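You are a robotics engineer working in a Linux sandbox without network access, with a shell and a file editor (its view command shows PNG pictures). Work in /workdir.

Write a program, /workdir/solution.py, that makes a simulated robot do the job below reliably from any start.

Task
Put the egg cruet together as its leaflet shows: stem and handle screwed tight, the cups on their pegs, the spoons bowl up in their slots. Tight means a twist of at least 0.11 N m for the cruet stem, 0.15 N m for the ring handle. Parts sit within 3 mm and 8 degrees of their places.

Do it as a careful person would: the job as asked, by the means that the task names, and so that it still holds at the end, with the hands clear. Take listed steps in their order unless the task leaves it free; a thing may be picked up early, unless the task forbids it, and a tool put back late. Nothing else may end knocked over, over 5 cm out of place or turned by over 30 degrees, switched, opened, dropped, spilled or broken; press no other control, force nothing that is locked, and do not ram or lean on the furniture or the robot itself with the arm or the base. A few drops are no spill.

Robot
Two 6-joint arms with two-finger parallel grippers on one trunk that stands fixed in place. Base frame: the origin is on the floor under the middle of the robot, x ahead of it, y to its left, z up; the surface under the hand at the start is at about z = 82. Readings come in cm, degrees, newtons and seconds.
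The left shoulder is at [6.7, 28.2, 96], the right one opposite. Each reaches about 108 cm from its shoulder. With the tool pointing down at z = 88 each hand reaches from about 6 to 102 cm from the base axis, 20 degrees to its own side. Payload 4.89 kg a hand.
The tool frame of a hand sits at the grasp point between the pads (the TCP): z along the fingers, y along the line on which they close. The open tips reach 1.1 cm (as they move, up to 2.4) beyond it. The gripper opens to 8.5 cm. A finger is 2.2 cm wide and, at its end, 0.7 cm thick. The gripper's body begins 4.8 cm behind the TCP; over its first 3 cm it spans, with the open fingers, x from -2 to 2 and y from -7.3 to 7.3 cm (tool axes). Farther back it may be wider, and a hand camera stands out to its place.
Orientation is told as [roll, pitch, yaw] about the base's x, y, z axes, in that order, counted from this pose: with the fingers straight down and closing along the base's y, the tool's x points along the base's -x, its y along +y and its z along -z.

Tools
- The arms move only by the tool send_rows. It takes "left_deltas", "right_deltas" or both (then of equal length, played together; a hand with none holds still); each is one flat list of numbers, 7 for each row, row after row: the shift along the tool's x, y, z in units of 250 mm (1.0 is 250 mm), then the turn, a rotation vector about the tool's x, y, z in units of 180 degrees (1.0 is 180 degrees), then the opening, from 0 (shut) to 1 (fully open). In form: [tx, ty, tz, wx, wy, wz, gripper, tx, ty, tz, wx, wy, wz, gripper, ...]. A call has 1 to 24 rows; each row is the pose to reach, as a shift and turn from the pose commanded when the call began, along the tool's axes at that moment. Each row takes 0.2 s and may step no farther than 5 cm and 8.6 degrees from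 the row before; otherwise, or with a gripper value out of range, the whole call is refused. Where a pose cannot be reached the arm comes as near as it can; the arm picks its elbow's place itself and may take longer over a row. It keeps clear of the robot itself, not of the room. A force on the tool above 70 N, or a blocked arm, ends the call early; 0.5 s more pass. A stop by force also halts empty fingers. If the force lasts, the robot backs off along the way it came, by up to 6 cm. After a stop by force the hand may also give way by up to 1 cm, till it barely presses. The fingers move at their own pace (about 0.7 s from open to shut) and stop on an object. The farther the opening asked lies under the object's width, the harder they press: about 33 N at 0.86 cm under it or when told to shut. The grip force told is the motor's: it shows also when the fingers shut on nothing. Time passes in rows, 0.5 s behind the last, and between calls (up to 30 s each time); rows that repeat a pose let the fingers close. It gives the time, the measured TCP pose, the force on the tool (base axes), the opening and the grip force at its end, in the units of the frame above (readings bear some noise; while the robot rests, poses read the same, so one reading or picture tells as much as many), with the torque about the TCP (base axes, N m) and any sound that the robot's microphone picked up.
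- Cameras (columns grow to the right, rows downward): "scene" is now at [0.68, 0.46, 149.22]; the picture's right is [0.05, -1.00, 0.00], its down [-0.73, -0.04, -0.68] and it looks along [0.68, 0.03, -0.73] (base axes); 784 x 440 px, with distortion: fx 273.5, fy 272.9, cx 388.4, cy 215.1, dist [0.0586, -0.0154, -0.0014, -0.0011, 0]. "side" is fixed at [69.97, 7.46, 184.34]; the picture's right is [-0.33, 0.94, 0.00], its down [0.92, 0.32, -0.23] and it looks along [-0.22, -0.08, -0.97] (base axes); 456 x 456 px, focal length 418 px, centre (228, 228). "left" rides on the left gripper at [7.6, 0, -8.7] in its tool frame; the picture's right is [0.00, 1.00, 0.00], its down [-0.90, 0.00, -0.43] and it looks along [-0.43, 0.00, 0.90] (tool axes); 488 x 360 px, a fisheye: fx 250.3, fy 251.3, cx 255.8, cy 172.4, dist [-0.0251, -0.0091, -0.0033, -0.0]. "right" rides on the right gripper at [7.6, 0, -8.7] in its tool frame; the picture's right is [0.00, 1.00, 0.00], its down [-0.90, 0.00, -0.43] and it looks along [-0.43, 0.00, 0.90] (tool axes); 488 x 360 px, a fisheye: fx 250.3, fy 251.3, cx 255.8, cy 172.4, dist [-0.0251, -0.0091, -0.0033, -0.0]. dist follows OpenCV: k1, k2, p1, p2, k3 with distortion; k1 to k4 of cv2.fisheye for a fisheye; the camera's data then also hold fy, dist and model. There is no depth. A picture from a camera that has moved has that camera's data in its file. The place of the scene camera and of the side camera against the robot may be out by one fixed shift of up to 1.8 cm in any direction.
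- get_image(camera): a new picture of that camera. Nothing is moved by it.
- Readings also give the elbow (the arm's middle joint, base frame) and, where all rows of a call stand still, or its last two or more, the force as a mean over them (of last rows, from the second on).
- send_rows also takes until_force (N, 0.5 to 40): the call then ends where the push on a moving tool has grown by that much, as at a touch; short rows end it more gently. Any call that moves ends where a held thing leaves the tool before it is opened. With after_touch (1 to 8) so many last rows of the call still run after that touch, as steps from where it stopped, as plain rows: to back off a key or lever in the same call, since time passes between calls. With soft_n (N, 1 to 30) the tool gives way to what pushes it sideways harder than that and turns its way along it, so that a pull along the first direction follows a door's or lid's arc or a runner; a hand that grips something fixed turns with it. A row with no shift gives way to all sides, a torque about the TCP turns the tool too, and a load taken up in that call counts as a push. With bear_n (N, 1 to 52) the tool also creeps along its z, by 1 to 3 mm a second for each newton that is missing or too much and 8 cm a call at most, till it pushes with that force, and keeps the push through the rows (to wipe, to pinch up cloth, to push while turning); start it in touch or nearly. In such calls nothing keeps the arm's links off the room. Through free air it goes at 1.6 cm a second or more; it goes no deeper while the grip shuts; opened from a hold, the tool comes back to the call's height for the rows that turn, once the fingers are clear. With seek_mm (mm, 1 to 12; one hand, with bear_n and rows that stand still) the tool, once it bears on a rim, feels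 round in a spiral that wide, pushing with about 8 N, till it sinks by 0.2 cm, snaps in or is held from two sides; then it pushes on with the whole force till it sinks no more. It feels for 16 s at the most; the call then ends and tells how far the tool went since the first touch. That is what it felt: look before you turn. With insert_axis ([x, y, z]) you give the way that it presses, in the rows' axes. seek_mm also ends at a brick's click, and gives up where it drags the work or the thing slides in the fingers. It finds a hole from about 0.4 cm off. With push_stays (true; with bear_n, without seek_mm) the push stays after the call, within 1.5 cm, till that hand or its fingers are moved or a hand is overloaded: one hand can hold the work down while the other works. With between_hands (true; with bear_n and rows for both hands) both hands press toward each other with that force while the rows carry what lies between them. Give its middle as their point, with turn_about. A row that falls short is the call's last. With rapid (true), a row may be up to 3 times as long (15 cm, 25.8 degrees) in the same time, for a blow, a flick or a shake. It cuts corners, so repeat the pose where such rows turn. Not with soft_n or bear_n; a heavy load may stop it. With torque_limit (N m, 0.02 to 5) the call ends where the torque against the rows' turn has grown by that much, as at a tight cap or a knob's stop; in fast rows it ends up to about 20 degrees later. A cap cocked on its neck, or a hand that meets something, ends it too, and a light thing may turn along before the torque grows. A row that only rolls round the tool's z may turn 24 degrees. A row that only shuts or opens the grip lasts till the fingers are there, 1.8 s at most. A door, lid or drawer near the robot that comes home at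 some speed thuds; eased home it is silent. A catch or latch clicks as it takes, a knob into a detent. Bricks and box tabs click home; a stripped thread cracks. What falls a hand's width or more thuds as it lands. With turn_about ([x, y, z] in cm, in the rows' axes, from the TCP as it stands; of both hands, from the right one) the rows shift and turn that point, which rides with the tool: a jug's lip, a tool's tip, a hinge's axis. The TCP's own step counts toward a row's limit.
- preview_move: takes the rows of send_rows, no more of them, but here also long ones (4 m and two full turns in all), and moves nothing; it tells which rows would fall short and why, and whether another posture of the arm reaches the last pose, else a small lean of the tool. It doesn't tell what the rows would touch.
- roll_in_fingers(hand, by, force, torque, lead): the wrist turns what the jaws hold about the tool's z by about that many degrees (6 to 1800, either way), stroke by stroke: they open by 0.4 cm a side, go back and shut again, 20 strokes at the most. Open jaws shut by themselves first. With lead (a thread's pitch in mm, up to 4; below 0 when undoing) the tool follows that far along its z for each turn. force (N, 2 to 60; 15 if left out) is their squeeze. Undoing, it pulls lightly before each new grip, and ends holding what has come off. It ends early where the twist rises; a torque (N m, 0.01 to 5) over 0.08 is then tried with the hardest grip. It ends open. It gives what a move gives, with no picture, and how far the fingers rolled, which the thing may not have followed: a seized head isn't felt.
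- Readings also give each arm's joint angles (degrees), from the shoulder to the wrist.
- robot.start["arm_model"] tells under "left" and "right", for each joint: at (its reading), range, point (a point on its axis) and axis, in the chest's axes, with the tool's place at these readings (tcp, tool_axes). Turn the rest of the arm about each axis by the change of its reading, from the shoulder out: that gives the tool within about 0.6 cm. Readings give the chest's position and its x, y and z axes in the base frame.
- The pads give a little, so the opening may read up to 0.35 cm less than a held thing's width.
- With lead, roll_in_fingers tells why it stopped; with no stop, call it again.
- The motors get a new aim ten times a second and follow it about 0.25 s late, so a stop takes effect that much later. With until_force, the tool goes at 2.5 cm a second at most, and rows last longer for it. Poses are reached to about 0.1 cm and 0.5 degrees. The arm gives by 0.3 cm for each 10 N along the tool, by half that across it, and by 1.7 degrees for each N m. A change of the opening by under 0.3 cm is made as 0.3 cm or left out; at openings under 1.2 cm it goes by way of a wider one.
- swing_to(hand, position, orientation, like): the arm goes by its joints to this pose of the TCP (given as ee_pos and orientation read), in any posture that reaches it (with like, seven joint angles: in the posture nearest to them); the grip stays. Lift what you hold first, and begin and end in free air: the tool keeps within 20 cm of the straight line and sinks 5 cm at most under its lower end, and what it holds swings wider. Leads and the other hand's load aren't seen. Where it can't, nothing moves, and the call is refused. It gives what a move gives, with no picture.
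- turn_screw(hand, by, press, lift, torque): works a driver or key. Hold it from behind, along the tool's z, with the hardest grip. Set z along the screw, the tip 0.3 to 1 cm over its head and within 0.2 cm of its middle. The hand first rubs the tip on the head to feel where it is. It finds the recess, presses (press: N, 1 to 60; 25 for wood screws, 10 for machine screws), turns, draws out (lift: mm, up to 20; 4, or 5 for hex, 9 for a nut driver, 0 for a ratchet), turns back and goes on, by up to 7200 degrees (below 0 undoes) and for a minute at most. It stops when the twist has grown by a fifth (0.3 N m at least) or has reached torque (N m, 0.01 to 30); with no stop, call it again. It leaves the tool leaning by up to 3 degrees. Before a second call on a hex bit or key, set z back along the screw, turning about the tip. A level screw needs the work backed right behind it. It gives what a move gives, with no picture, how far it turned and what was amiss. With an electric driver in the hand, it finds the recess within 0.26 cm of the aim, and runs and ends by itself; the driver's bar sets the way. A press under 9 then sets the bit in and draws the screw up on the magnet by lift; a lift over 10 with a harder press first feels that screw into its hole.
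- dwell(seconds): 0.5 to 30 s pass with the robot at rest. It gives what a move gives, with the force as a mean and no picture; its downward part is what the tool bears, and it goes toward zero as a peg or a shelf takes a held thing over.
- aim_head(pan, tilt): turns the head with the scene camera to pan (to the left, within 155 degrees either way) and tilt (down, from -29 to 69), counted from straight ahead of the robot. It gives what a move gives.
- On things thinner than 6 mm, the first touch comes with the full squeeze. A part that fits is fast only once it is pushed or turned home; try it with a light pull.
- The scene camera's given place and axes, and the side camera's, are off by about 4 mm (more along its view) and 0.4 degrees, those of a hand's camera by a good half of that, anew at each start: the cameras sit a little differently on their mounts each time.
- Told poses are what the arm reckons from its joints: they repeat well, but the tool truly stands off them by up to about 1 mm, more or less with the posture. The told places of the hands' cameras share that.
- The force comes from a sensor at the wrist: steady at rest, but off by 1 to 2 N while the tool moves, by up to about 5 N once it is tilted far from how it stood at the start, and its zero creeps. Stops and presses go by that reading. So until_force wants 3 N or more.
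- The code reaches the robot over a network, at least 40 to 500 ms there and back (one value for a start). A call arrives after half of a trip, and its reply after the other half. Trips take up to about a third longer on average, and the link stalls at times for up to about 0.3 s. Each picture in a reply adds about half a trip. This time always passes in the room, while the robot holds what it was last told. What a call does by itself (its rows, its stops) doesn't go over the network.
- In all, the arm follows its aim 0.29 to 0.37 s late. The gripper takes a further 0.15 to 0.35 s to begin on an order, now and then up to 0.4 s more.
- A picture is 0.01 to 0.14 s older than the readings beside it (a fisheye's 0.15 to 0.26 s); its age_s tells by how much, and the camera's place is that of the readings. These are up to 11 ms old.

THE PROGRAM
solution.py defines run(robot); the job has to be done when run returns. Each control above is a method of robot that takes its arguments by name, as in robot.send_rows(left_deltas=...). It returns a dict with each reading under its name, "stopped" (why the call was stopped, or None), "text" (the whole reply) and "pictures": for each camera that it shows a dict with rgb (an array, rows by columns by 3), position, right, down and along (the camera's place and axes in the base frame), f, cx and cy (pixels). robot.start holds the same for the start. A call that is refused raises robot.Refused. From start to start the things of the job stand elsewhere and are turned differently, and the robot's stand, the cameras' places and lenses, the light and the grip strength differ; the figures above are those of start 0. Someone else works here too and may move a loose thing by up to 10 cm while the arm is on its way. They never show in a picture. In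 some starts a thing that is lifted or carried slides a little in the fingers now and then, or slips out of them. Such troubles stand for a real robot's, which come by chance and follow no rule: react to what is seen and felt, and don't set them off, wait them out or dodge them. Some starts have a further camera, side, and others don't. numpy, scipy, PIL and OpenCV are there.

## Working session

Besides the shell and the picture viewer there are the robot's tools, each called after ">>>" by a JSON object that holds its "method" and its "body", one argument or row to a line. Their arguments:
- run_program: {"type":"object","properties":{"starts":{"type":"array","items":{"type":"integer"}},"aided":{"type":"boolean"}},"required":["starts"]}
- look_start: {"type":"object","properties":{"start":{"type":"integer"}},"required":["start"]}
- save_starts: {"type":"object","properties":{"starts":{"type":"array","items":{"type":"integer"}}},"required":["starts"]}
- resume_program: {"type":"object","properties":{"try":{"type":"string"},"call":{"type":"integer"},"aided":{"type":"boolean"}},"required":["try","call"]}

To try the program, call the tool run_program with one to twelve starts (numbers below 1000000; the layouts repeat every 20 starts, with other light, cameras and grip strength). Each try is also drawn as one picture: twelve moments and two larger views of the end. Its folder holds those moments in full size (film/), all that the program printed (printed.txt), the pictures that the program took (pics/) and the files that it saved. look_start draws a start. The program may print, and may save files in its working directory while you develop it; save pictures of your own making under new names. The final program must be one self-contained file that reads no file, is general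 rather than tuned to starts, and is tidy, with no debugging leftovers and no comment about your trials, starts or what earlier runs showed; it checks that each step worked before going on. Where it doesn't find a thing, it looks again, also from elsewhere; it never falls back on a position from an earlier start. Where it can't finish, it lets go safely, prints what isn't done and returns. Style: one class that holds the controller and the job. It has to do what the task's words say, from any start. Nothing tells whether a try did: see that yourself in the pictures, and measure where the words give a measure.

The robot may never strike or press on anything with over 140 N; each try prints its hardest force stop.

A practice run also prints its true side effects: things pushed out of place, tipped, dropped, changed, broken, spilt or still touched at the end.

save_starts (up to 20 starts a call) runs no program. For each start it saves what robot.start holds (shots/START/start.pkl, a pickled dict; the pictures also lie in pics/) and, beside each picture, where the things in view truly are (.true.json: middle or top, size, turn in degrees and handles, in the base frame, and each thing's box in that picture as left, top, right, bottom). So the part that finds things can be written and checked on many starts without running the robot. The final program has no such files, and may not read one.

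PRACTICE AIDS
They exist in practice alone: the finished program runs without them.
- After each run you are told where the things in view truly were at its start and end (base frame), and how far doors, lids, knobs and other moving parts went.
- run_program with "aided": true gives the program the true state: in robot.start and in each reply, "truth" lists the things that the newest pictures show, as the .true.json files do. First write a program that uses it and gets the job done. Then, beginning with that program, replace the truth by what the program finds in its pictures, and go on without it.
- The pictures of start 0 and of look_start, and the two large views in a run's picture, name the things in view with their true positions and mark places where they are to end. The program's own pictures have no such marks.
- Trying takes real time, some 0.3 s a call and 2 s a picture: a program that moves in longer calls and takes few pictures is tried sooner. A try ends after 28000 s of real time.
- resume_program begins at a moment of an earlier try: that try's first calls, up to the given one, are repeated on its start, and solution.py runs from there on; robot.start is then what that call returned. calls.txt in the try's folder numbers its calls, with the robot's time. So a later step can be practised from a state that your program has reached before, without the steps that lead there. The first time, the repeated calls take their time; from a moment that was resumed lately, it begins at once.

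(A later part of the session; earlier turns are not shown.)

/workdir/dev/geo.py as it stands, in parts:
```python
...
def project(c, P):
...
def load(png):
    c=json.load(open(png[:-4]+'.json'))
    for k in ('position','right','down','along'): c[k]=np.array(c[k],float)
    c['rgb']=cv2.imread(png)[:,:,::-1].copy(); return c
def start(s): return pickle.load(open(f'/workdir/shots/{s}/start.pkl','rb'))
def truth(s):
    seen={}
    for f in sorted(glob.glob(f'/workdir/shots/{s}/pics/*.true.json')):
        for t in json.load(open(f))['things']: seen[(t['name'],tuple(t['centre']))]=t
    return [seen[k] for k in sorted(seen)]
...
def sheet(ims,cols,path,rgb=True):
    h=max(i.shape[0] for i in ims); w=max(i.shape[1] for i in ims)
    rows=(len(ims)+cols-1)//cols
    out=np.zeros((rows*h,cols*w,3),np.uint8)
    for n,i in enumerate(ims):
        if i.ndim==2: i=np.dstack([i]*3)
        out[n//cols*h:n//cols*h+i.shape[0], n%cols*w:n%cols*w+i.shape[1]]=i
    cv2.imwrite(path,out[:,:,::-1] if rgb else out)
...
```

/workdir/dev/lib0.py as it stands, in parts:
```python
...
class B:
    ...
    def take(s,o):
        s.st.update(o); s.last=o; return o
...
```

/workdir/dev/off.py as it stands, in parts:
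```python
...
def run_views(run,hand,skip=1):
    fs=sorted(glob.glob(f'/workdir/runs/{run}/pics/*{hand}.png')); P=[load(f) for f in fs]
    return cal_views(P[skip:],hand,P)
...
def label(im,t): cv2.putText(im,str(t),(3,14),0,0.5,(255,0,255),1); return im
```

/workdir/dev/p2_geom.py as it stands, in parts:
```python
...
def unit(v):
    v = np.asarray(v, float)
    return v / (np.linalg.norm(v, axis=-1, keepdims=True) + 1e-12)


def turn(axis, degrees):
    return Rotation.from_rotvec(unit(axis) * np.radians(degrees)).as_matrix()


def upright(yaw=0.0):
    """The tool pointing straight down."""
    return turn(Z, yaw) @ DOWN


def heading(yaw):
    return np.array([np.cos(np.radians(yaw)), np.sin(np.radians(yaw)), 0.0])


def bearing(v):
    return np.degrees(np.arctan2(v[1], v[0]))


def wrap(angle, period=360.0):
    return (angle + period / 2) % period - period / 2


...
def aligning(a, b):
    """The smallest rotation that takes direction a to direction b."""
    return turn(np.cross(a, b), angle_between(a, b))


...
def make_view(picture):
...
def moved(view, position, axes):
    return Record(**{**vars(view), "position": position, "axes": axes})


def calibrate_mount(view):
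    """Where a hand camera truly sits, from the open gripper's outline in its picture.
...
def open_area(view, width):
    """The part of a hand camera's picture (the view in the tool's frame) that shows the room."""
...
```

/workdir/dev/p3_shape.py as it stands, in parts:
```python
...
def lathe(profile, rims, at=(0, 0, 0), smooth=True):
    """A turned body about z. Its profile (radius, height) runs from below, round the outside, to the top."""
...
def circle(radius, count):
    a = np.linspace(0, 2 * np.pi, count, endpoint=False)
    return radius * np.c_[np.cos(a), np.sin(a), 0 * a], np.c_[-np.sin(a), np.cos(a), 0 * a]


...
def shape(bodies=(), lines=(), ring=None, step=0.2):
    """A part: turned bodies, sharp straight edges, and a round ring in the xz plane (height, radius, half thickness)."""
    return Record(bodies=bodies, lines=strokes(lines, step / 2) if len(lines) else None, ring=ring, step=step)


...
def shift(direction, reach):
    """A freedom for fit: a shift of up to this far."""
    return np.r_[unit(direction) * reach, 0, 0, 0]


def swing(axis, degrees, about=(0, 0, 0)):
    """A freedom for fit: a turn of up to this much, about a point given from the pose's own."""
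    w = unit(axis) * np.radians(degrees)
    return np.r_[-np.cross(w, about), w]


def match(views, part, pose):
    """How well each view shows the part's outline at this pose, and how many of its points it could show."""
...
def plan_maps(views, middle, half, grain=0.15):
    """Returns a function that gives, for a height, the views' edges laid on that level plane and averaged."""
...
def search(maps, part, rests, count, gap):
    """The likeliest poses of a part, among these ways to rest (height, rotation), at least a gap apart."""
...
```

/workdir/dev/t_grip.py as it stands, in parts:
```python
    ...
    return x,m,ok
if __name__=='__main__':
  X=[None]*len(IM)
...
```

View /workdir/v/a.png

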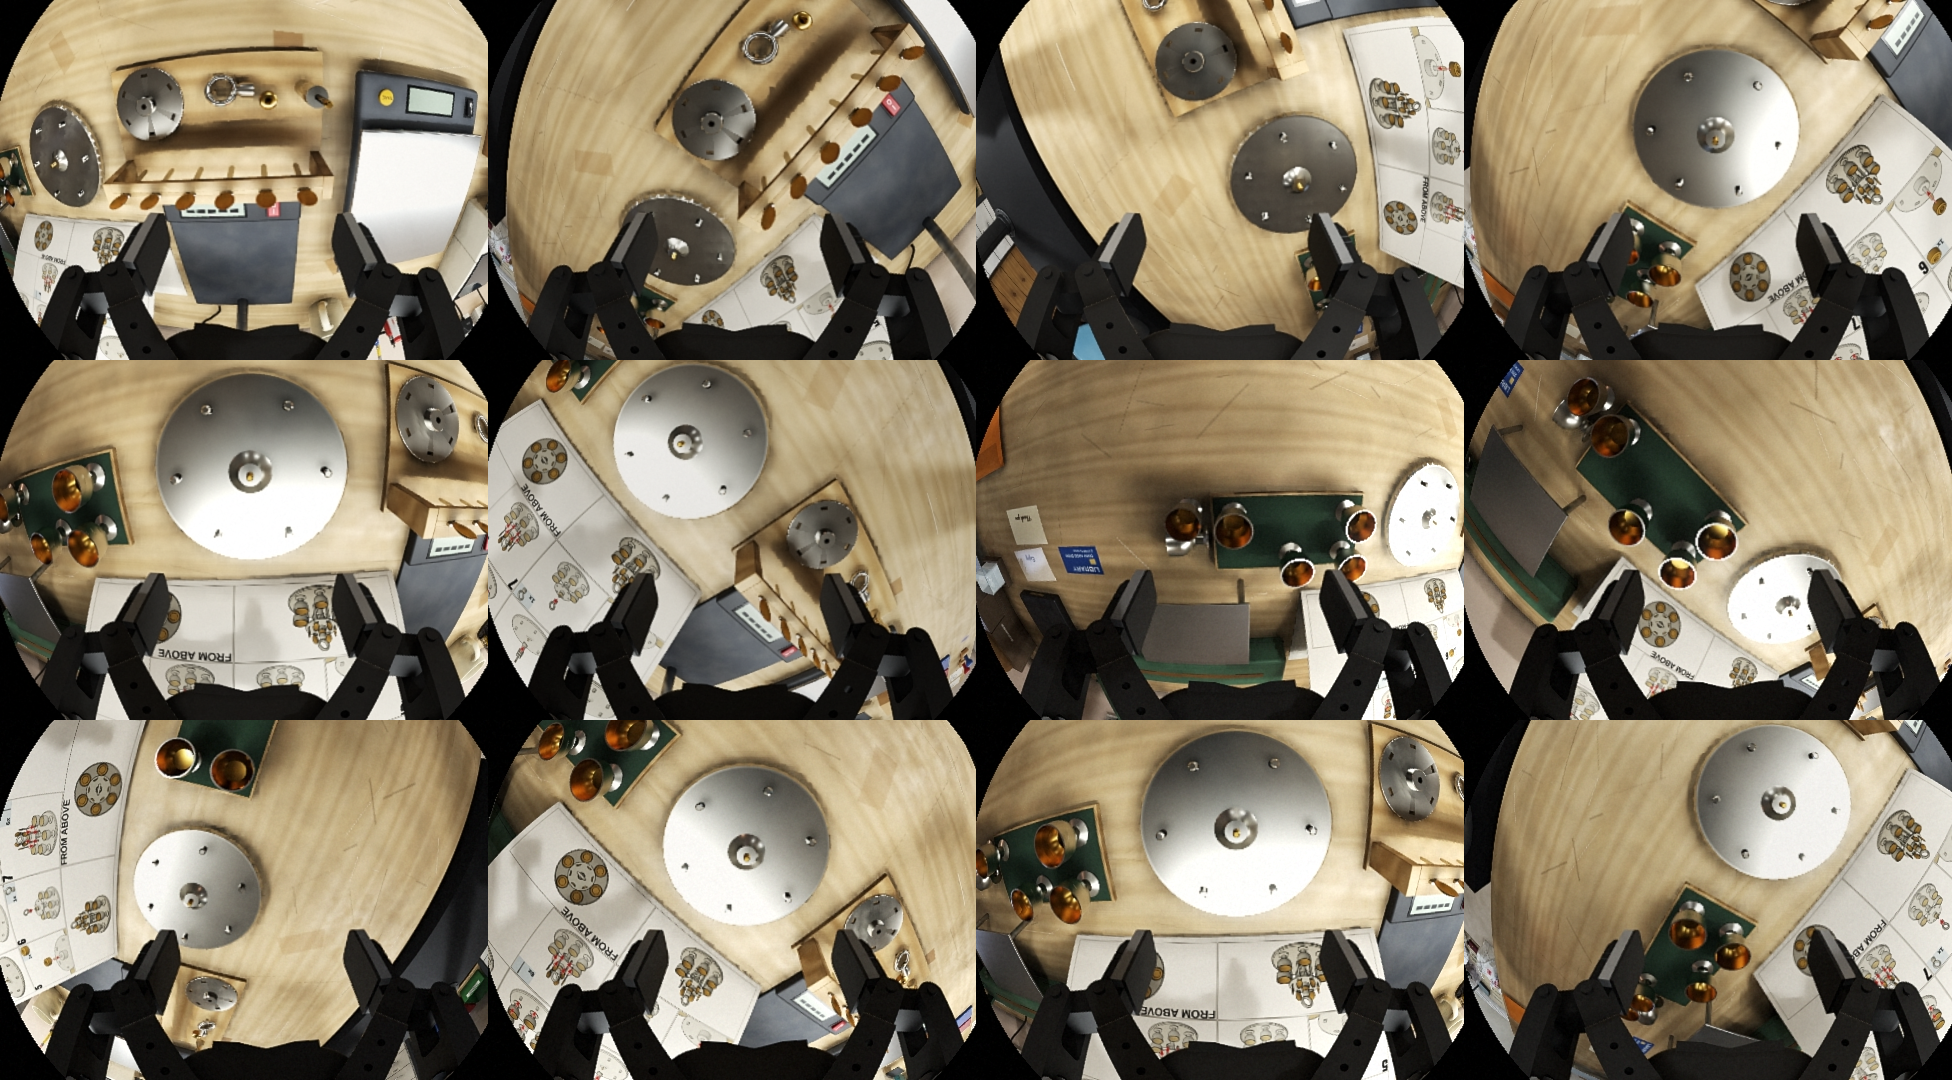

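```bash
cd /workdir/dev; cat > t2.py <<'E'
from off import *
fs=sorted(glob.glob('../runs/004_start9/pics/*left.png'))[1:]+sorted(glob.glob('../runs/004_start9/pics/*right.png'))[1:]
sheet([label(load(f)['rgb'],f[-13:]) for f in fs[:12]],4,'../v/a.png')
for t in truth(9): print(t['name'],t['centre'],t['size'],t['yaw'],t.get('tilt'),t.get('foot_top_z'))
E
python3 t2.py | grep -v spoon\ \\[
```

```text
cruet stem [53.7, 31.5, 88.6] [2.1, 2.1, 11.5] -83.0 0 [82.9, 94.4]
gilt collar [59.3, 24.5, 83.6] [2.1, 2.0, 1.4] -70.0 0 [82.9, 84.3]
plated egg cup [60.5, -31.2, 83.9] [4.2, 4.0, 5.2] 96.0 83 [80.7, 87.0]
plated egg cup [65.4, -22.4, 85.6] [4.2, 4.0, 5.2] -83.0 0 [83.0, 88.2]
plated egg cup [70.0, -44.2, 84.6] [4.2, 4.0, 5.2] -45.0 0 [82.0, 87.2]
plated egg cup [71.3, -21.7, 85.6] [4.2, 4.0, 5.2] -83.0 0 [83.0, 88.2]
plated egg cup [71.4, -36.5, 85.6] [4.2, 4.0, 5.2] -10.0 0 [83.0, 88.2]
plated egg cup [72.2, -29.3, 85.6] [4.2, 4.0, 5.2] -83.0 0 [83.0, 88.2]
ring handle [54.9, 21.1, 85.8] [4.2, 1.9, 5.8] -83.0 0 [82.9, 88.7]
slotted spoon plate [56.7, 12.5, 83.7] [9.6, 9.5, 1.6] -83.0 0 [82.9, 84.5]
```

View /workdir/v/a.png

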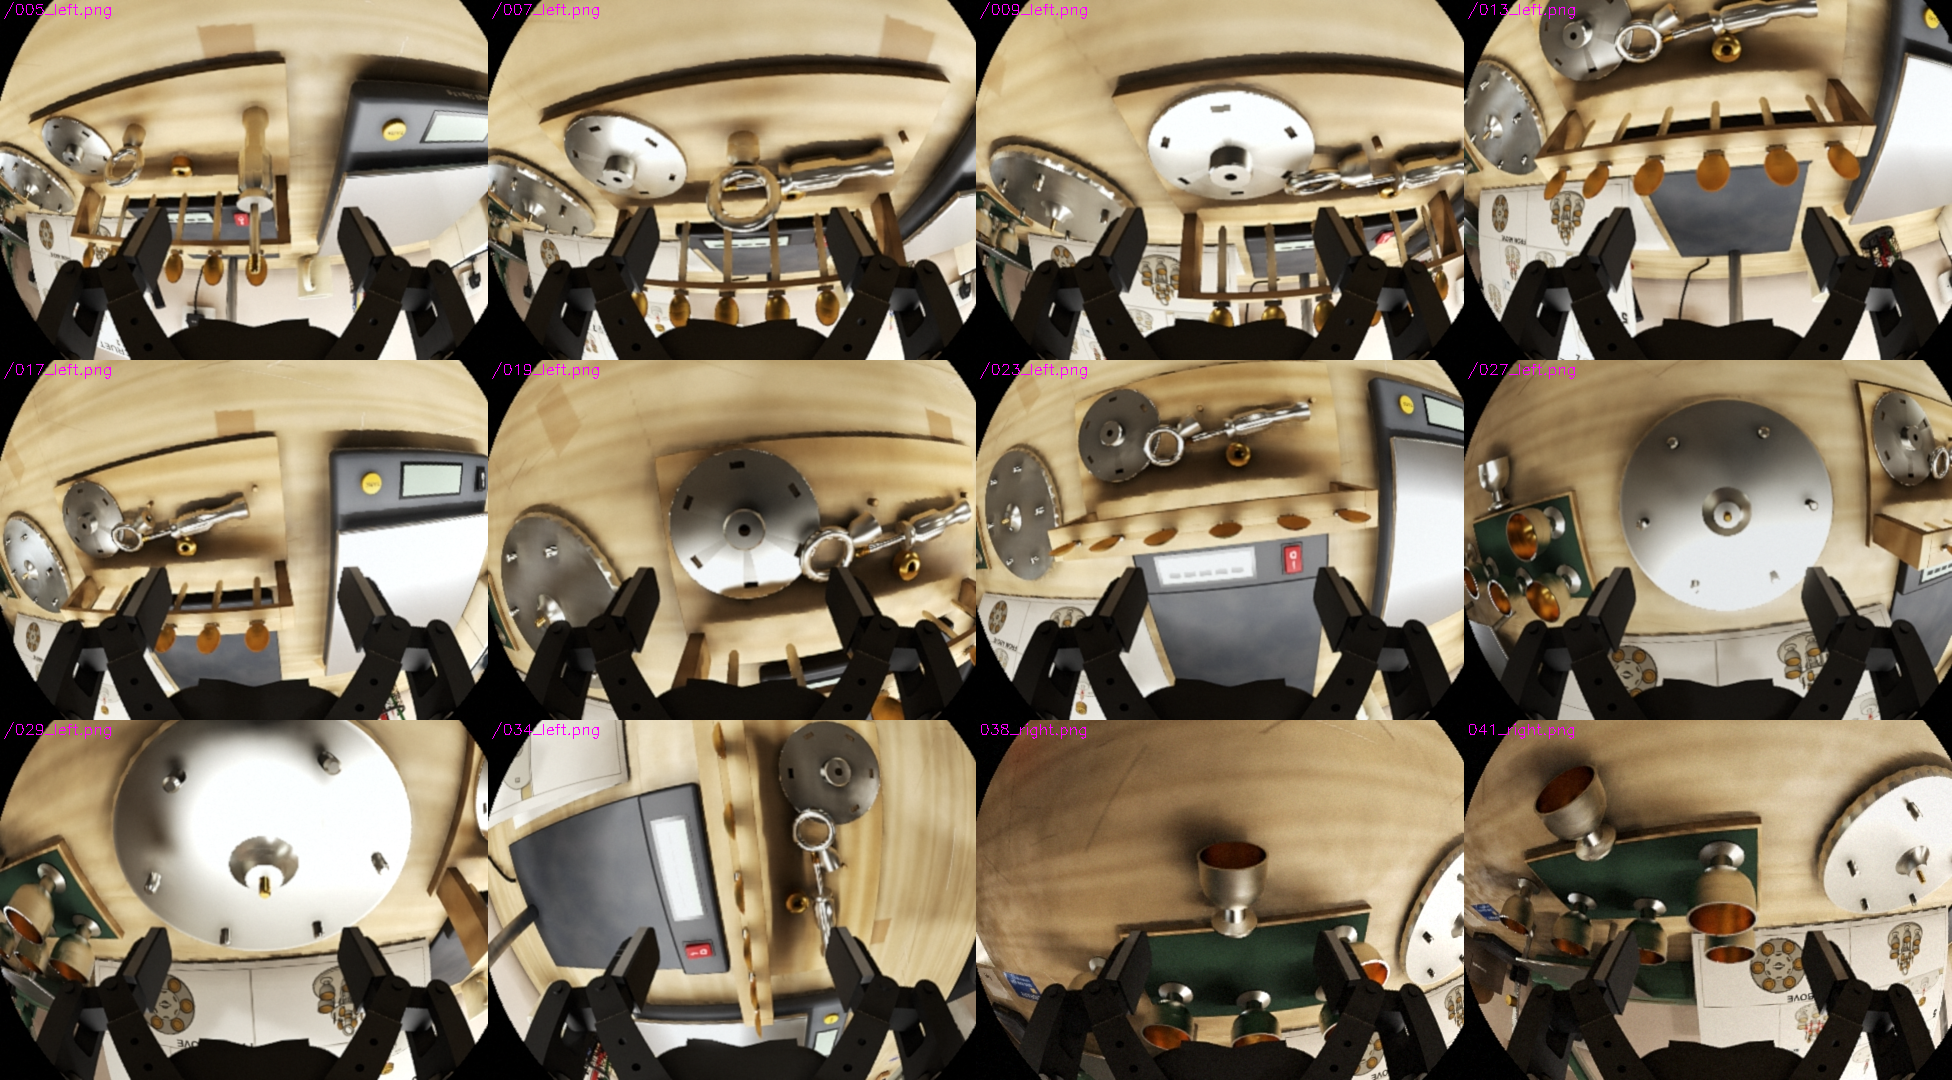

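```bash
cd /workdir/dev; cat > t2.py <<'E'
from off import *
from geo import plane, facing
VL=run_views('004_start9','left'); VR=run_views('004_start9','right')
def pl(v,o,ex,ey,w,h,ppc=70):
    xs=np.arange(w[0],w[1],1/ppc); ys=np.arange(h[1],h[0],-1/ppc); Xg,Yg=np.meshgrid(xs,ys)
    uv=project(v,np.asarray(o,float)+Xg[...,None]*np.asarray(ex,float)+Yg[...,None]*np.asarray(ey,float)).astype(np.float32)
    im=cv2.remap(v.rgb,uv[...,0],uv[...,1],cv2.INTER_CUBIC)
    for x in np.arange(np.ceil(w[0]*2)/2,w[1],.5):
        for y in np.arange(np.ceil(h[0]*2)/2,h[1],.5):
            cv2.circle(im,(int(round((x-w[0])*ppc)),int(round((h[1]-y)*ppc))),2 if x%1==0 and y%1==0 else 1,(255,0,0) if x==0 or y==0 else (0,160,255),-1)
    for y in np.arange(np.ceil(h[0]),h[1]): cv2.putText(im,'%d'%y,(0,int((h[1]-y)*ppc)),0,0.4,(255,0,255),1)
    return im
def side(v,o,a,w,h,ppc=70):
    a=unit(a); ex=unit(np.cross(a,v.position-o)); return pl(v,o,ex,a,w,h,ppc)
if __name__=='__main__':
    t=[t for t in truth(9) if t['tilt']==83][0]; print(t)
    a=-heading(6)*np.sin(np.radians(83))+Z*np.cos(np.radians(83))
    c=np.array(t['centre'])
    ims=[side(VR[0],c-2.6*a,a,(-2.6,2.6),(-1,6.5),90),side(VR[1],np.array([65.4,-22.4,83.0]),Z,(-2.6,2.6),(-1.5,6.5),90),
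      side(VL[1],np.array([54.9,21.1,82.9]),Z,(-2.6,2.6),(-1,6.5),90),side(VL[0],np.array([53.7,31.5,82.9]),Z,(-2,2),(-1,12.5),58),side(VL[2],np.array([56.7,12.5,82.9]),Z,(-2,2),(-2,3.5),90)]
    im=np.hstack([np.pad(i,((0,790-i.shape[0]),(0,0),(0,0))) for i in ims]); cv2.imwrite('../v/a.png',im[...,::-1])
E
python3 t2.py
```

```text
{'name': 'plated egg cup', 'centre': [60.5, -31.2, 83.9], 'size': [4.2, 4.0, 5.2], 'yaw': 96.0, 'tilt': 83, 'foot_top_z': [80.7, 87.0], 'box': [360, 202, 385, 231]}
```

View /workdir/v/a.png

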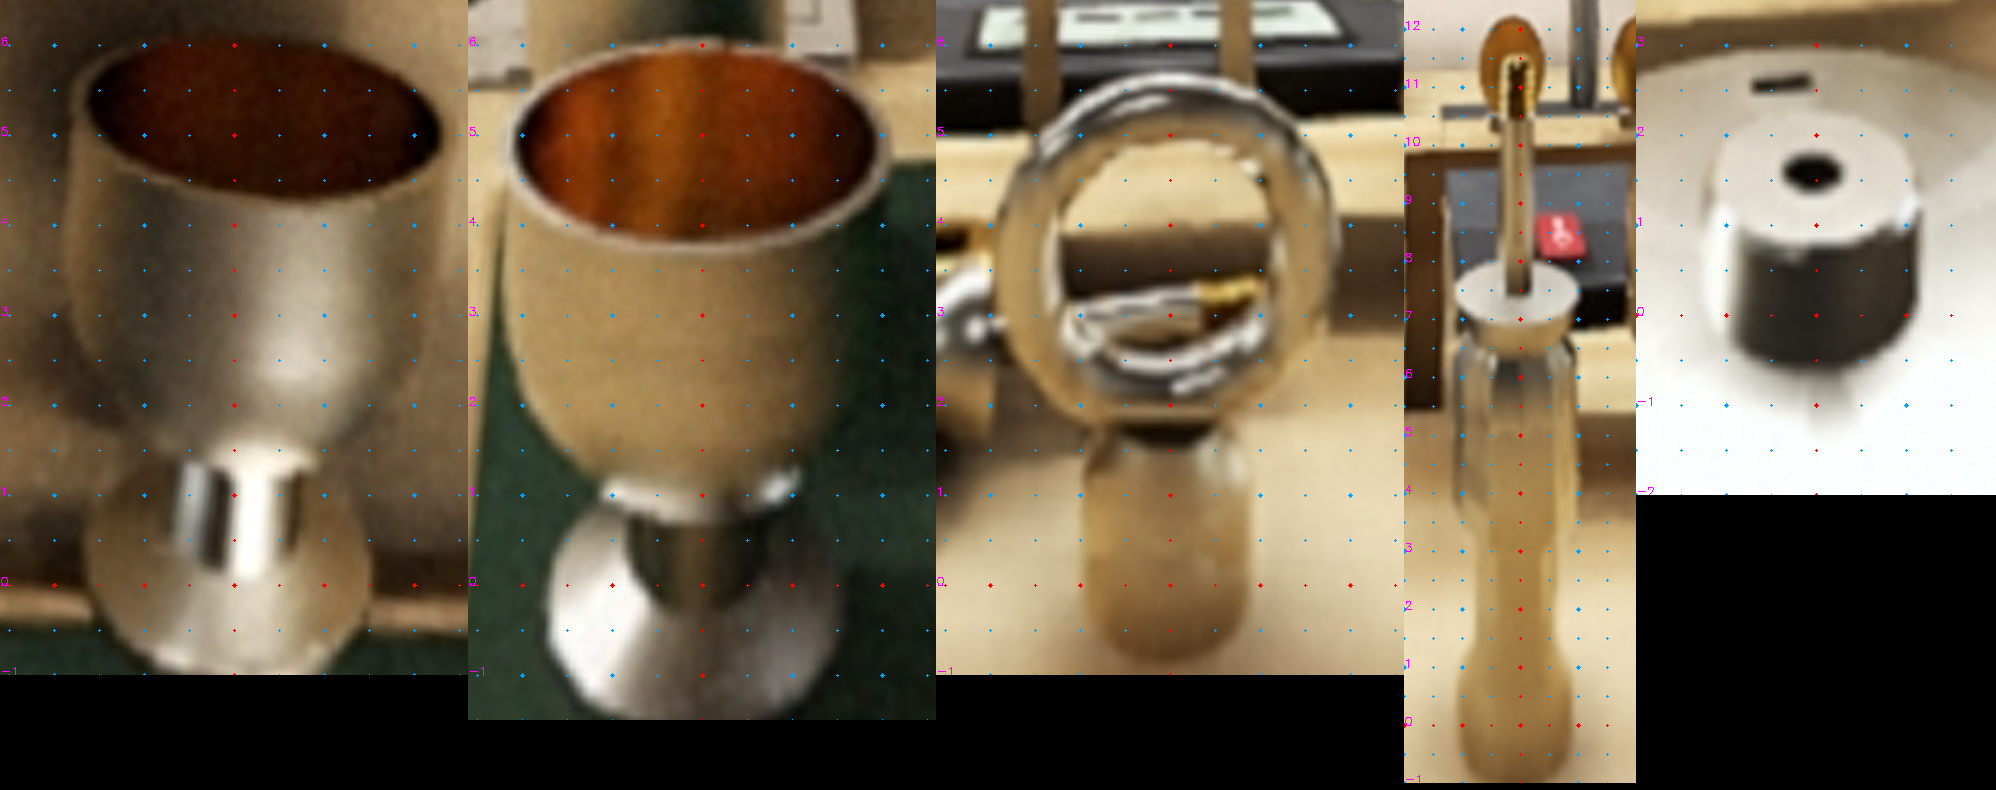

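```bash
cd /workdir/dev; cat > t3.py <<'E'
from t2 import *
sp=[t for t in truth(9) if t['name']=='egg spoon']; print([t['centre'] for t in sp])
ex=heading(-83)
def at(y): 
    c=min(sp,key=lambda t:abs(t['centre'][1]-y))['centre']; return np.array([c[0],c[1],83.6])
ims=[pl(VL[3],at(24),ex,Z,(-2,2),(-.5,11),68),pl(VL[2],at(12),ex,Z,(-2,2),(-.5,11),68),pl(VL[4],at(28),ex,Z,(-2,2),(-.5,11),68)]
c=np.array([59.3,24.5,82.9])
ims.append(np.vstack([side(VL[0],c,Z,(-1.6,1.6),(-.9,2.3),80),side(VL[3],c,Z,(-1.6,1.6),(-.9,2.3),80),side(VL[5],c,Z,(-1.6,1.6),(-.9,2.3),80)]))
ims.append(pl(VL[6],np.array([56.3,30,83.95]),heading(10),heading(-80),(-3,3),(-1.5,12),58))
ims.append(np.vstack([pl(VL[6],at(24)+Z*8.5,ex,heading(7),(-3,3),(-2,2),90),pl(VL[9],at(24)+Z*8.5,ex,heading(7),(-3,3),(-2,2),90)]))
im=np.hstack([np.pad(i,((0,790-i.shape[0]),(0,0),(0,0))) for i in ims]); cv2.imwrite('../v/a.png',im[...,::-1])
E
python3 t3.py
```

```text
[[63.3, 31.6, 88.6], [63.7, 27.6, 88.6], [64.2, 23.7, 88.6], [64.7, 19.7, 88.6], [65.1, 15.7, 88.6], [65.6, 11.8, 88.6]]
```

View /workdir/v/a.png

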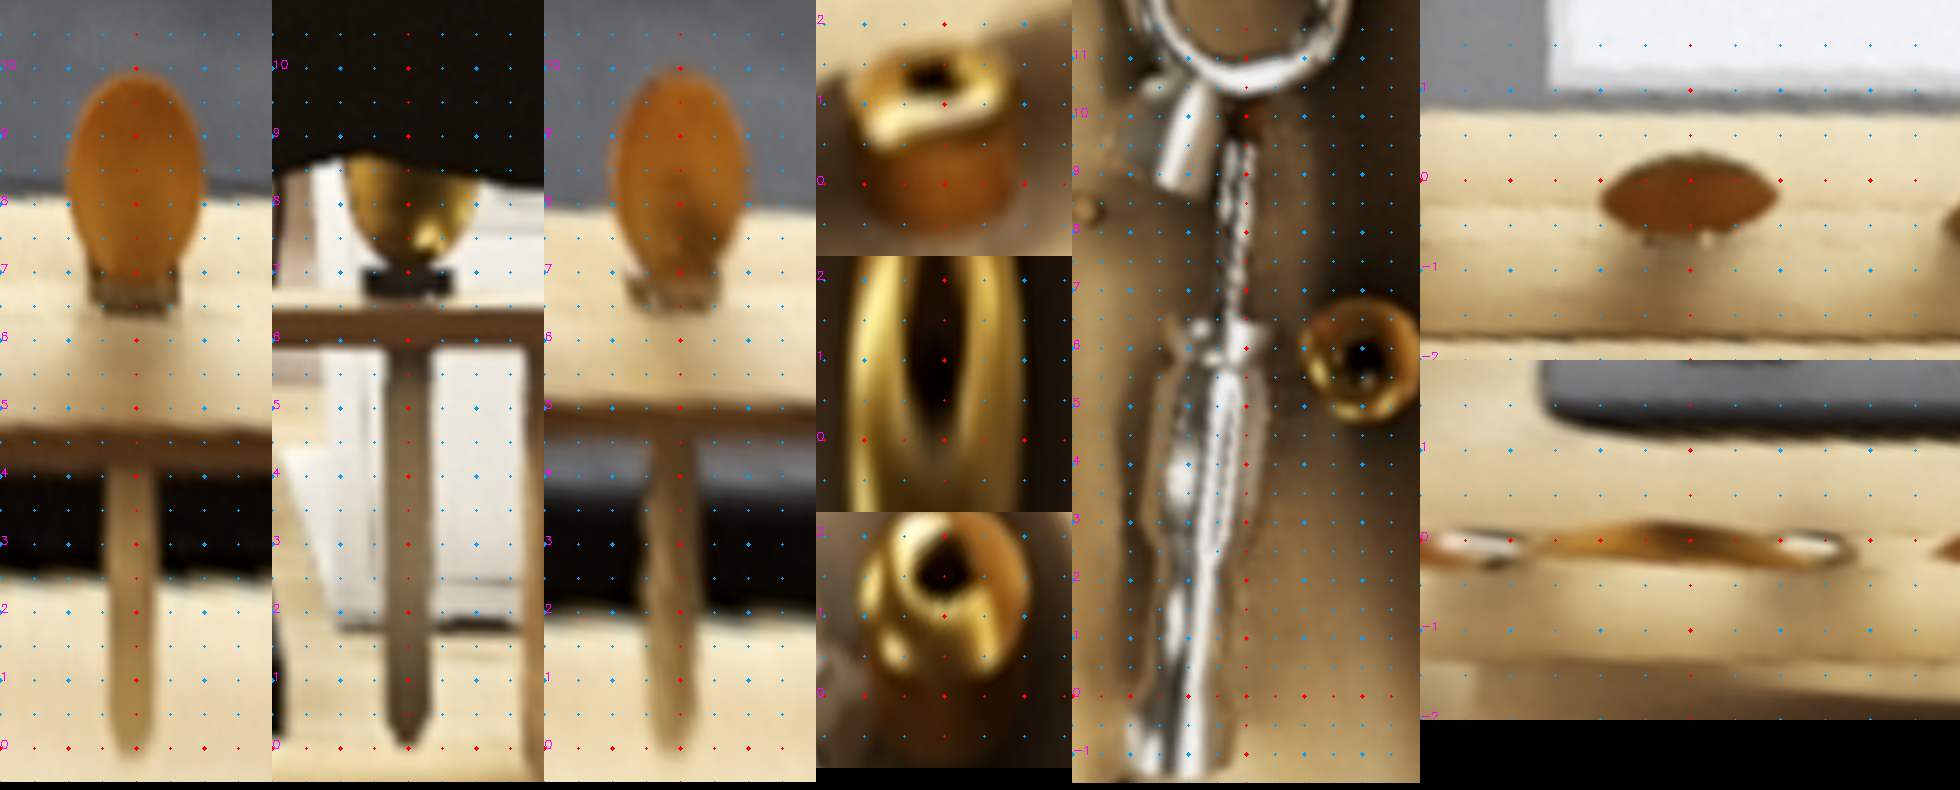

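```bash
cd /workdir/dev; cat > p4_parts.py <<'E'


# ---------------------------------------------------------------- the parts

def joined(corners):
    corners = np.array(corners, float)
    return list(zip(corners[:-1], corners[1:]))


PEG_CIRCLE, PEG_HEIGHT, BOSS_HEIGHT, STUD_TOP = 6.8, 1.0, 1.15, 2.3
SLOT_CIRCLE, PLATE_TOP, HUB_TOP = 3.8, 0.3, 1.6

BASE_DISC = shape([lathe([(0, -1), (9.0, -1), (9.0, 0), (0, 0)], [(9.0, 0.0)], smooth=False)])
BASE_BOSS = lathe([(0, 0), (2.0, 0), (1.0, BOSS_HEIGHT), (0.3, BOSS_HEIGHT), (0.3, STUD_TOP), (0, STUD_TOP)],
                  [(2.0, 0.0), (1.0, BOSS_HEIGHT), (0.3, STUD_TOP)])
BASE_PEGS = [lathe([(0, 0), (0.4, 0), (0.4, PEG_HEIGHT), (0, PEG_HEIGHT)], [(0.4, 0.0), (0.4, PEG_HEIGHT)],
                   PEG_CIRCLE * heading(60 * i)) for i in range(6)]
BASE = shape([*BASE_DISC.bodies, BASE_BOSS, *BASE_PEGS], step=0.15)

CUP = shape([lathe([(0, 0), (1.55, 0), (1.55, 0.1), (0.7, 0.5), (0.7, 1.4), (1.1, 1.55), (1.6, 2.1), (1.95, 2.9),
                    (2.06, 3.7), (2.06, 5.2), (1.94, 5.2), (1.94, 3.7), (1.8, 2.9), (1.4, 2.2), (0, 1.8)],
                   [(1.55, 0.05), (2.06, 5.2), (1.94, 5.2)])])
STEM = shape([lathe([(0, 0), (1.0, 0), (1.0, 0.7), (0.7, 1.3), (0.7, 3.0), (1.05, 3.5), (1.05, 6.2), (0.75, 6.7),
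                     (1.05, 7.25), (1.05, 7.4), (0.275, 7.4), (0.275, 11.5), (0, 11.5)],
                    [(1.0, 0.0), (1.05, 7.4), (0.275, 11.5)])], step=0.15)
PLATE = shape([lathe([(0, 0), (4.8, 0), (4.8, PLATE_TOP), (1.2, PLATE_TOP), (1.2, HUB_TOP), (0, HUB_TOP)],
                     [(4.8, PLATE_TOP), (1.2, PLATE_TOP), (1.2, HUB_TOP), (0.35, HUB_TOP)])],
              [line for i in range(6) for line in joined(
                  [turn(Z, 60 * i) @ [SLOT_CIRCLE + 0.21 * a, 0.45 * b, PLATE_TOP]
                   for a, b in ((1, 1), (-1, 1), (-1, -1), (1, -1), (1, 1))])])
COLLAR = shape([lathe([(0, 0), (0.75, 0), (1.0, 0.35), (1.0, 1.05), (0.75, 1.4), (0, 1.4)],
                      [(0.75, 0.0), (0.35, 1.4)])], step=0.1)
HANDLE = shape([lathe([(0, 0), (0.92, 0), (0.92, 1.5), (0.6, 1.9), (0, 1.9)], [(0.92, 0.0)])],
               ring=(3.75, 1.65, 0.37), step=0.15)
SPOON = shape(lines=[line for side in (1, -1) for line in joined(
    [(side * x, 0, z) for x, z in [(0.1, 0), (0.35, 0.5), (0.35, 6.65), (0.68, 6.65), (0.68, 7.05)]])
    + joined([(side * np.sin(a), 0, 8.45 + 1.62 * np.cos(a)) for a in np.linspace(0, 2.5, 12)])], step=0.3)
E
cat > t4.py <<'E'
from off import *
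def lying(h,tilt,n,about=X,period=360): return [(h,turn(Z,a)@turn(about,tilt)) for a in np.arange(0,period,period/n)]
for s in (1,3,8,11,14):
    T=truth(s)
    for hand in ('left','right'):
        V=run_views(f'005_start{s}',hand); c=V[3].tool[0]; sg=1 if hand=='left' else -1
        V=[V[i] for i in (0,1,6,7,8)]
        t=time.time(); maps=plan_maps(V,c+[-2,sg*26,0],(20,20))
        jobs=[('plated egg cup',CUP,[(82,np.eye(3)),(83,np.eye(3))],8,3,2.6),('plated egg cup',CUP,lying(83.55,83,24),4,3,2.6)] if sg<0 else [('cruet stem',STEM,[(82.9,np.eye(3))],3,2,5.75),('slotted spoon plate',PLATE,[(82.9,turn(Z,a)) for a in range(0,60,6)],2,3,.8),('gilt collar',COLLAR,[(82.9,np.eye(3))],4,1.5,.7),('ring handle',HANDLE,lying(83.8,92,24),3,3,2.9),('ring handle',HANDLE,lying(82.9,0,12,period=180),2,3,2.9),('egg spoon',SPOON,lying(83.6,0,12,period=180),7,2,5.05)]
        for name,part,rests,n,gap,mid in jobs:
            out=[]
            for pose,sc in search(maps,part,rests,n,gap):
                fr=[shift(X,.5),shift(Y,.5),shift(Z,.3),swing(Z,8,pose[1][:,2]*mid)]
                p,s2=fit(V,part,pose,fr,(1,.3))
                ctr=p[0]+p[1][:,2]*mid; d=min(np.linalg.norm(ctr-t_['centre']) for t_ in T if t_['name']==name)
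                out.append('%.2f/%.2f%s'%(sc,s2,'[%.2f]'%d if d<1 else ''))
            print(s,name[-6:],len(rests),' '.join(out))
        print('time',round(time.time()-t,1))
E
python3 t4.py
```

```text
1 t stem 1 0.43/0.81[0.07] 0.38/0.36 0.30/0.21
1  plate 10 0.48/0.74[0.08] 0.15/0.22
1 collar 1 0.77/0.75 0.57/0.37 0.40/0.64[0.18] 0.40/0.34
1 handle 24 0.50/0.59[0.23] 0.41/0.48 0.40/0.45
1 handle 12 0.70/0.44 0.69/0.50
1  spoon 12 1.03/0.94 0.96/1.03 0.92/1.07 0.85/0.71 0.81/1.18 0.79/0.32 0.76/0.15
time 3.2
1 gg cup 2 0.98/0.99[0.28] 0.81/0.89[0.30] 0.77/0.86[0.11] 0.71/0.84[0.16] 0.33/0.36 0.28/0.32 0.27/0.28 0.27/0.34
1 gg cup 24 0.36/0.41 0.36/0.63[0.08] 0.36/0.42 0.33/0.31
time 4.0
3 t stem 1 0.48/0.84[0.14] 0.41/0.28 0.37/0.17
3  plate 10 0.50/0.89[0.06] 0.14/0.25
3 collar 1 0.89/0.76 0.39/0.68[0.21] 0.30/0.33 0.28/0.20
3 handle 24 0.52/0.59[0.26] 0.46/0.55[0.60] 0.45/0.52
3 handle 12 0.63/0.49 0.63/0.35
3  spoon 12 0.78/0.93 0.77/0.76 0.76/0.86 0.71/0.18 0.71/0.71[0.25] 0.67/0.72 0.67/0.22
time 2.9
3 gg cup 2 0.94/0.94[0.18] 0.82/0.84[0.21] 0.70/0.79[0.29] 0.67/0.81[0.36] 0.33/0.29 0.31/0.35 0.28/0.34 0.26/0.26
3 gg cup 24 0.39/0.51[0.14] 0.36/0.37 0.33/0.39 0.33/0.27
time 2.8
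8 t stem 1 0.53/0.96[0.07] 0.38/0.29 0.28/0.17
8  plate 10 0.51/0.85[0.16] 0.19/0.28
8 collar 1 0.81/0.79 0.51/0.18 0.39/0.53[0.22] 0.37/0.38
8 handle 24 0.49/0.56[0.41] 0.44/0.48[0.65] 0.40/0.42
8 handle 12 0.65/0.39 0.65/0.34
8  spoon 12 0.76/0.45 0.74/0.57 0.73/0.74 0.73/0.31 0.72/0.23 0.72/0.22 0.72/0.48
time 3.5
8 gg cup 2 0.97/0.99[0.23] 0.87/1.00[0.39] 0.84/0.94[0.19] 0.65/0.70[0.32] 0.64/0.84[0.17] 0.28/0.34 0.26/0.27 0.25/0.29
8 gg cup 24 0.34/0.48 0.30/0.34 0.30/0.31 0.29/0.58
time 3.7
11 t stem 1 0.55/0.90[0.11] 0.34/0.25 0.31/0.15
11  plate 10 0.46/0.77[0.05] 0.15/0.20
11 collar 1 0.71/0.72 0.65/0.61 0.60/0.18 0.38/0.60[0.07]
11 handle 24 0.32/0.36 0.31/0.33 0.30/0.34
11 handle 12 0.67/0.31 0.65/0.43
11  spoon 12 0.79/0.78 0.79/0.85 0.79/0.15 0.75/0.83 0.75/0.28 0.73/0.17 0.73/0.44
time 2.7
11 gg cup 2 0.82/0.87[0.12] 0.76/0.87[0.28] 0.67/0.86[0.12] 0.66/0.79[0.12] 0.29/0.39 0.28/0.31 0.26/0.31 0.26/0.30
11 gg cup 24 0.35/0.64[0.09] 0.32/0.35 0.31/0.33 0.31/0.56
time 2.8
14 t stem 1 0.42/0.88[0.11] 0.41/0.25 0.33/0.22
14  plate 10 0.52/0.80[0.06] 0.15/0.24
14 collar 1 0.89/0.83 0.41/0.17 0.30/0.19 0.28/0.63[0.20]
14 handle 24 0.55/0.55[0.31] 0.51/0.53[0.92] 0.48/0.51
14 handle 12 0.67/0.50 0.64/0.48
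14  spoon 12 0.94/0.76 0.83/0.90 0.82/0.53 0.77/1.07 0.76/0.91 0.76/0.09 0.74/0.07
time 2.7
14 gg cup 2 0.90/0.95[0.32] 0.87/0.98[0.35] 0.83/0.85[0.32] 0.82/0.84[0.24] 0.67/0.76[0.19] 0.64/0.76[0.38] 0.30/0.34 0.26/0.29
14 gg cup 24 0.31/0.31 0.30/0.38 0.30/0.52 0.30/0.30
time 2.6
```

```bash
cd /workdir/dev; cat > t5.py <<'E'
from off import *
B={0:(61.5,-2.3),1:(65.5,-21.7),2:(67.3,-13),3:(62.5,-27.4),4:(65.8,-10.9),5:(60.76,-7.1),6:(64.9,-7.3),7:(76.6,-7.9),8:(60.4,-9.4),9:(64.55,-5.4),10:(61.6,-19),11:(61.6,-7.6),12:(68.5,-2.8),13:(68.8,-9.1),14:(78.7,-7.3),15:(79.9,-7),16:(59.5,-23.5),17:(68.5,-5.8),18:(58,-16.9),19:(67.3,-1.6)}
for s in range(20):
    T=truth(s); sp=np.array([t['centre'] for t in T if t['name']=='egg spoon']); sp=sp[np.argsort(sp[:,1])]
    yaw=bearing(sp[-1]-sp[0])-90; R=turn(Z,yaw)[:2,:2]
    o=sp[0][:2]-R@np.array([3.0,17.2])
    f=lambda c:'(%.0f,%.0f)'%tuple((np.array(c[:2])-o)@R)
    print(s,'%.0f'%yaw,'b(%.1f,%.1f)'%tuple((np.array(B[s])-o)@R),' '.join(n[0]+f(t['centre'])+('L%d@%d'%(t['tilt'],t['yaw']-yaw) if t['tilt']>5 else '') for n in (('S','cruet stem'),('P','slotted spoon plate'),('C','gilt collar'),('H','ring handle'),('','plated egg cup')) for t in T if t['name']==n[1]))
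E
python3 t5.py
```

```text
0 6 b(-1.0,0.8) S(-7,38) P(-6,19) C(-1,37) H(-1,28)L98@-90 (-4,-16) (-5,-31) (-3,-37) (1,-30) (2,-16) (2,-24)
1 -4 b(2.3,-0.1) S(-7,38) P(-7,18) C(-3,36) H(-5,31)L98@-12 (-5,-21)L83@-91 (-4,-28)L83@97 (1,-38) (8,-38) (8,-24) (10,-17)
2 8 b(-1.2,0.7) S(-6,38) P(-4,18) C(-4,33) H(-6,28) (-11,-33)L82@-63 (-4,-24) (-3,-16) (-5,-38) (3,-17) (2,-24)
3 -6 b(-0.3,-0.1) S(-7,38) P(-8,18) C(-3,28) H(-5,32)L98@11 (-8,-18)L82@-69 (-3,-38) (-2,-30) (-2,-23) (4,-23) (9,-17)L82@-64
4 -7 b(0.6,0.3) S(-6,38) P(-8,22) C(0,26) H(-1,38)L98@21 (-2,-31) (-1,-17) (2,-24) (4,-38) (5,-32) (5,-17)
5 3 b(-0.0,0.1) S(-7,38) P(-6,19) C(-0,31) H(-8,30)L90@57 (-3,-18) (-2,-26) (-2,-33) (3,-17) (4,-25) (5,-33)
6 0 b(0.7,0.0) S(-7,38) P(-9,19) C(-8,33) H(-1,32)L98@-55 (-7,-36)L83@104 (-3,-23) (-1,-17) (0,-39) (5,-17) (5,-32)
7 5 b(-1.1,1.6) S(-6,38) P(-6,19) C(-3,30) H(-3,34)L98@-8 (-11,-31)L82@115 (-4,-17) (1,-25) (1,-37) (3,-16) (2,-31)
8 2 b(0.5,-0.1) S(-7,38) P(-6,19) C(-5,34) H(-7,29)L89@-3 (-1,-17) (-1,-38) (-1,-32) (2,-38)L83@-180 (5,-17) (5,-25)
9 7 b(-0.0,0.2) S(-7,38) P(-6,19) C(-2,31) H(-7,28) (-7,-25)L83@89 (-1,-17) (1,-39) (5,-17) (3,-31) (5,-24)
10 -4 b(3.9,1.2) S(-6,38) P(-6,19) C(-0,30) H(-6,28) (-4,-25)L83@85 (1,-38) (3,-16) (10,-31) (9,-22) (9,-16)
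11 3 b(2.5,-0.1) S(-7,38) P(-6,19) C(-0,34) H(-6,28) (-4,-17)L83@-91 (-0,-38) (7,-24) (8,-30) (7,-38) (13,-17)L48@-33
12 5 b(0.5,0.3) S(-6,38) P(-6,19) C(-2,30) H(-8,29)L98@-55 (-5,-38) (-2,-17) (-2,-24) (-2,-31) (4,-22) (4,-31)
13 0 b(0.8,0.2) S(-6,38) P(-6,19) C(-6,30) H(-2,35)L98@-17 (-9,-18)L82@56 (-3,-39) (-2,-24) (4,-32) (4,-25) (5,-17)
14 -5 b(0.4,0.1) S(-7,38) P(-6,19) C(1,29) H(-5,28)L98@55 (-1,-24) (0,-38) (-1,-17) (5,-32) (4,-22) (5,-17)
15 2 b(-0.4,0.3) S(-7,38) P(-6,19) C(-2,33) H(-6,28) (-8,-18)L82@72 (-2,-38) (-1,-30) (5,-17) (5,-24) (5,-32)
16 -6 b(2.0,0.4) S(-7,38) P(-6,19) C(-1,36) H(-5,27)L98@34 (-0,-38) (2,-31) (1,-24) (8,-31) (7,-23) (8,-16)
17 7 b(0.7,0.6) S(-6,38) P(-6,19) C(-3,34) H(-7,28) (-3,-24) (-1,-16) (-1,-31) (-1,-38) (5,-16) (5,-24)
18 -2 b(-0.1,-0.0) S(-7,38) P(-4,21) C(-1,30) H(-1,38)L98@-38 (-6,-38)L82@-31 (-2,-25) (-2,-17) (4,-32) (4,-25) (4,-17)
19 5 b(0.7,-0.4) S(-7,38) P(-6,19) C(-4,27) H(-2,32)L98@55 (-2,-22) (-0,-28) (3,-39) (6,-17) (6,-25) (6,-32)
```

```bash
cd /workdir/dev
cat > x_arm.py <<'E'


SHOULDER = {"left": np.array([6.0, 42.0, 96.0]), "right": np.array([6.0, -42.0, 96.0])}
SIDE = {"left": 1, "right": -1}


def posture(hand, pose):
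    """The arm's reach to spare at this tool pose, its pan, and the wrist's roll."""
    point, axes = pose
    wrist = point - 24.2 * axes[:, 2] - SHOULDER[hand]
    pan = bearing(wrist) + SIDE[hand] * np.degrees(np.arcsin(13.4 / max(np.hypot(*wrist[:2]), 13.4)))
    across = heading(pan + 90)
    link = unit(np.cross(axes[:, 2], across))
    spare = 81.7 - np.linalg.norm(wrist - across * (wrist @ across) - 10.0 * link)
    return spare, pan, bearing([-link @ axes[:, 0], -link @ axes[:, 1]])


def lean_and_yaw(hand, pose):
    """The tool's lean as a rotation vector, and its yaw counted so that it follows the wrist's roll."""
    lean = aligning(-Z, pose[1][:, 2])
    pan = posture(hand, pose)[1]
    return Rotation.from_matrix(lean).as_rotvec(), pan + wrap(bearing(-lean.T @ pose[1][:, 0]) - pan)


def between(hand, start, end, step=4.5, swivel=7.5):
    """The poses of a straight move, in steps that a row may take."""
    (lean0, yaw0), (lean1, yaw1) = lean_and_yaw(hand, start), lean_and_yaw(hand, end)
    turning = np.hypot(np.degrees(np.linalg.norm(lean1 - lean0)), yaw1 - yaw0)
    count = max(1, int(np.ceil(max(np.linalg.norm(end[0] - start[0]) / step, turning / swivel))))
    return [(start[0] + (end[0] - start[0]) * s,
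             Rotation.from_rotvec(lean0 + (lean1 - lean0) * s).as_matrix() @ upright(yaw0 + (yaw1 - yaw0) * s))
            for s in np.arange(1, count + 1) / count]


class Arm:
    def __init__(self, robot):
        self.robot = robot
        self.state = dict(robot.start)
        self.width = {hand: min(FULL_WIDTH, robot.start[hand + "_gripper_width"]) for hand in HANDS}
        self.mount, self.told = {}, {}
        self.logf = open('log.txt', 'w'); self.n = 0

    def log(self, *a):
        print(*a, file=self.logf, flush=True)

    def show(self, h, tag=''):
        st = self.state
        self.log(tag, 't', st['t'], h, st[h + '_ee_pos'], st[h + '_orientation'], 'F', st[h + '_wrist_force'], 'T', st[h + '_ft_torque'], 'w', st[h + '_gripper_width'], st[h + '_grasp_force'], st['stopped'])

    def call(self, control, **arguments):
        reply = getattr(self.robot, control)(**arguments)
        self.state.update(reply)
        return reply

    def reading(self, hand, name):
        return np.array(self.state[f"{hand}_{name}"], float)

    def pose(self, hand):
        return self.reading(hand, "ee_pos"), Rotation.from_euler("xyz", self.reading(hand, "orientation"), degrees=True).as_matrix() @ DOWN

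    def play(self, hand, poses, **options):
        point, axes = self.pose(hand)
        rows = [[*((p - point) @ axes / 25), *(Rotation.from_matrix(axes.T @ a).as_rotvec() / np.pi), self.width[hand] / FULL_WIDTH] for p, a in poses]
        return self.call("send_rows", **{hand + "_deltas": np.ravel(rows).tolist()}, **options)

    def move(self, hand, *goals, step=4.5, swivel=7.5, **options):
        poses = [self.pose(hand)]
        for goal in goals:
            poses += between(hand, poses[-1], goal, step, swivel)
        for first in range(1, len(poses), 24):
            reply = self.play(hand, poses[first:first + 24], **options)
            if reply["stopped"]:
                self.log('STOP', reply['stopped'])
                break
        return reply

    def grip(self, hand, width):
        self.width[hand] = width
        self.play(hand, [self.pose(hand)])
        return float(self.reading(hand, "gripper_width"))

    def look(self, hand, tag=''):
        import pickle
        picture = self.call("get_image", camera=hand)["pictures"][hand]
        view = make_view(picture)
        point, axes = self.pose(hand)
        if hand not in self.told:
            self.told[hand] = (view.position - point) @ axes, axes.T @ view.axes
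        axes = view.axes @ self.told[hand][1].T
        if hand not in self.mount:
            self.mount[hand], share = calibrate_mount(moved(view, *self.told[hand]))
            self.log('mount', hand, share, self.mount[hand].position)
        mount = self.mount[hand]
        view = moved(view, point + axes @ mount.position, axes @ mount.axes)
        view.valid = open_area(mount, float(self.reading(hand, "gripper_width")))
        view.field = view.field * view.valid[..., None]
        view.tool = point, axes
        self.n += 1
        pickle.dump({k: v for k, v in vars(view).items() if k != 'field'}, open('v%03d_%s_%s.pkl' % (self.n, hand, tag), 'wb'))
        return view
E
cat > t6.py <<'E'
from off import *
exec(open('x_arm.py').read())
import re
for l in open('../runs/005_start3/printed.txt'):
    m=re.match(r'(left|right) (-?\d+) (\[.*?\]) (\[.*?\]) (\[.*?\])',l)
    if m:
        h=m[1]; j,p,o=(np.array(eval(m[i])) for i in (3,4,5)); R=Rotation.from_euler('xyz',o,degrees=True).as_matrix()@DOWN
        print(h,j,o,np.array(posture(h,(p,R))),lean_and_yaw(h,(p,R))[1])
E
python3 t6.py | sed -n '1,4p;11,14p'
```

```text
left [ 23.5  20.2   0.   81.2 101.4  90.   23.5] [0. 0. 0.] [ 19.64 -23.47  23.47] 7.105427357601002e-15
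left [ 32.6  31.4   0.   67.5  98.8  90.1 -17.4] [  0.1   0.1 -50. ] [ 13.72 -32.62 -17.38] -50.00008726650691
left [ 39.7  40.4   0.   49.8  90.2  90.1 -70.1] [   0.     0.1 -109.8] [  7.56 -39.75 -70.05] -109.79999999999998
left [ 41.8  68.1   0.    2.8  71.2  89.7 -17.2] [ -0.2  -0.5 -59. ] [  0.04 -41.81 -17.19] -59.00087267105024
right [-20.7   5.1   0.  103.  108.2  89.9 -70.6] [-0.1 -0.1 49.9] [ 30.8  -20.65  70.55] 49.899912733493096
right [ -10.1    1.4    0.   103.8  105.3   90.  -120.1] [ -0.1   0.  110. ] [ 31.26 -10.1  120.1 ] 110.0
right [  1.3  13.6   0.   96.  109.4  90.3 -48.8] [ 0.   0.3 50.1] [26.97  1.29 48.81] 50.100000000000016
right [  1.1  18.7   0.   93.9 112.4  89.9   1.2] [ 0.1  0.1 -0.1] [25.89  1.11 -1.21] -0.10008726650689859
```

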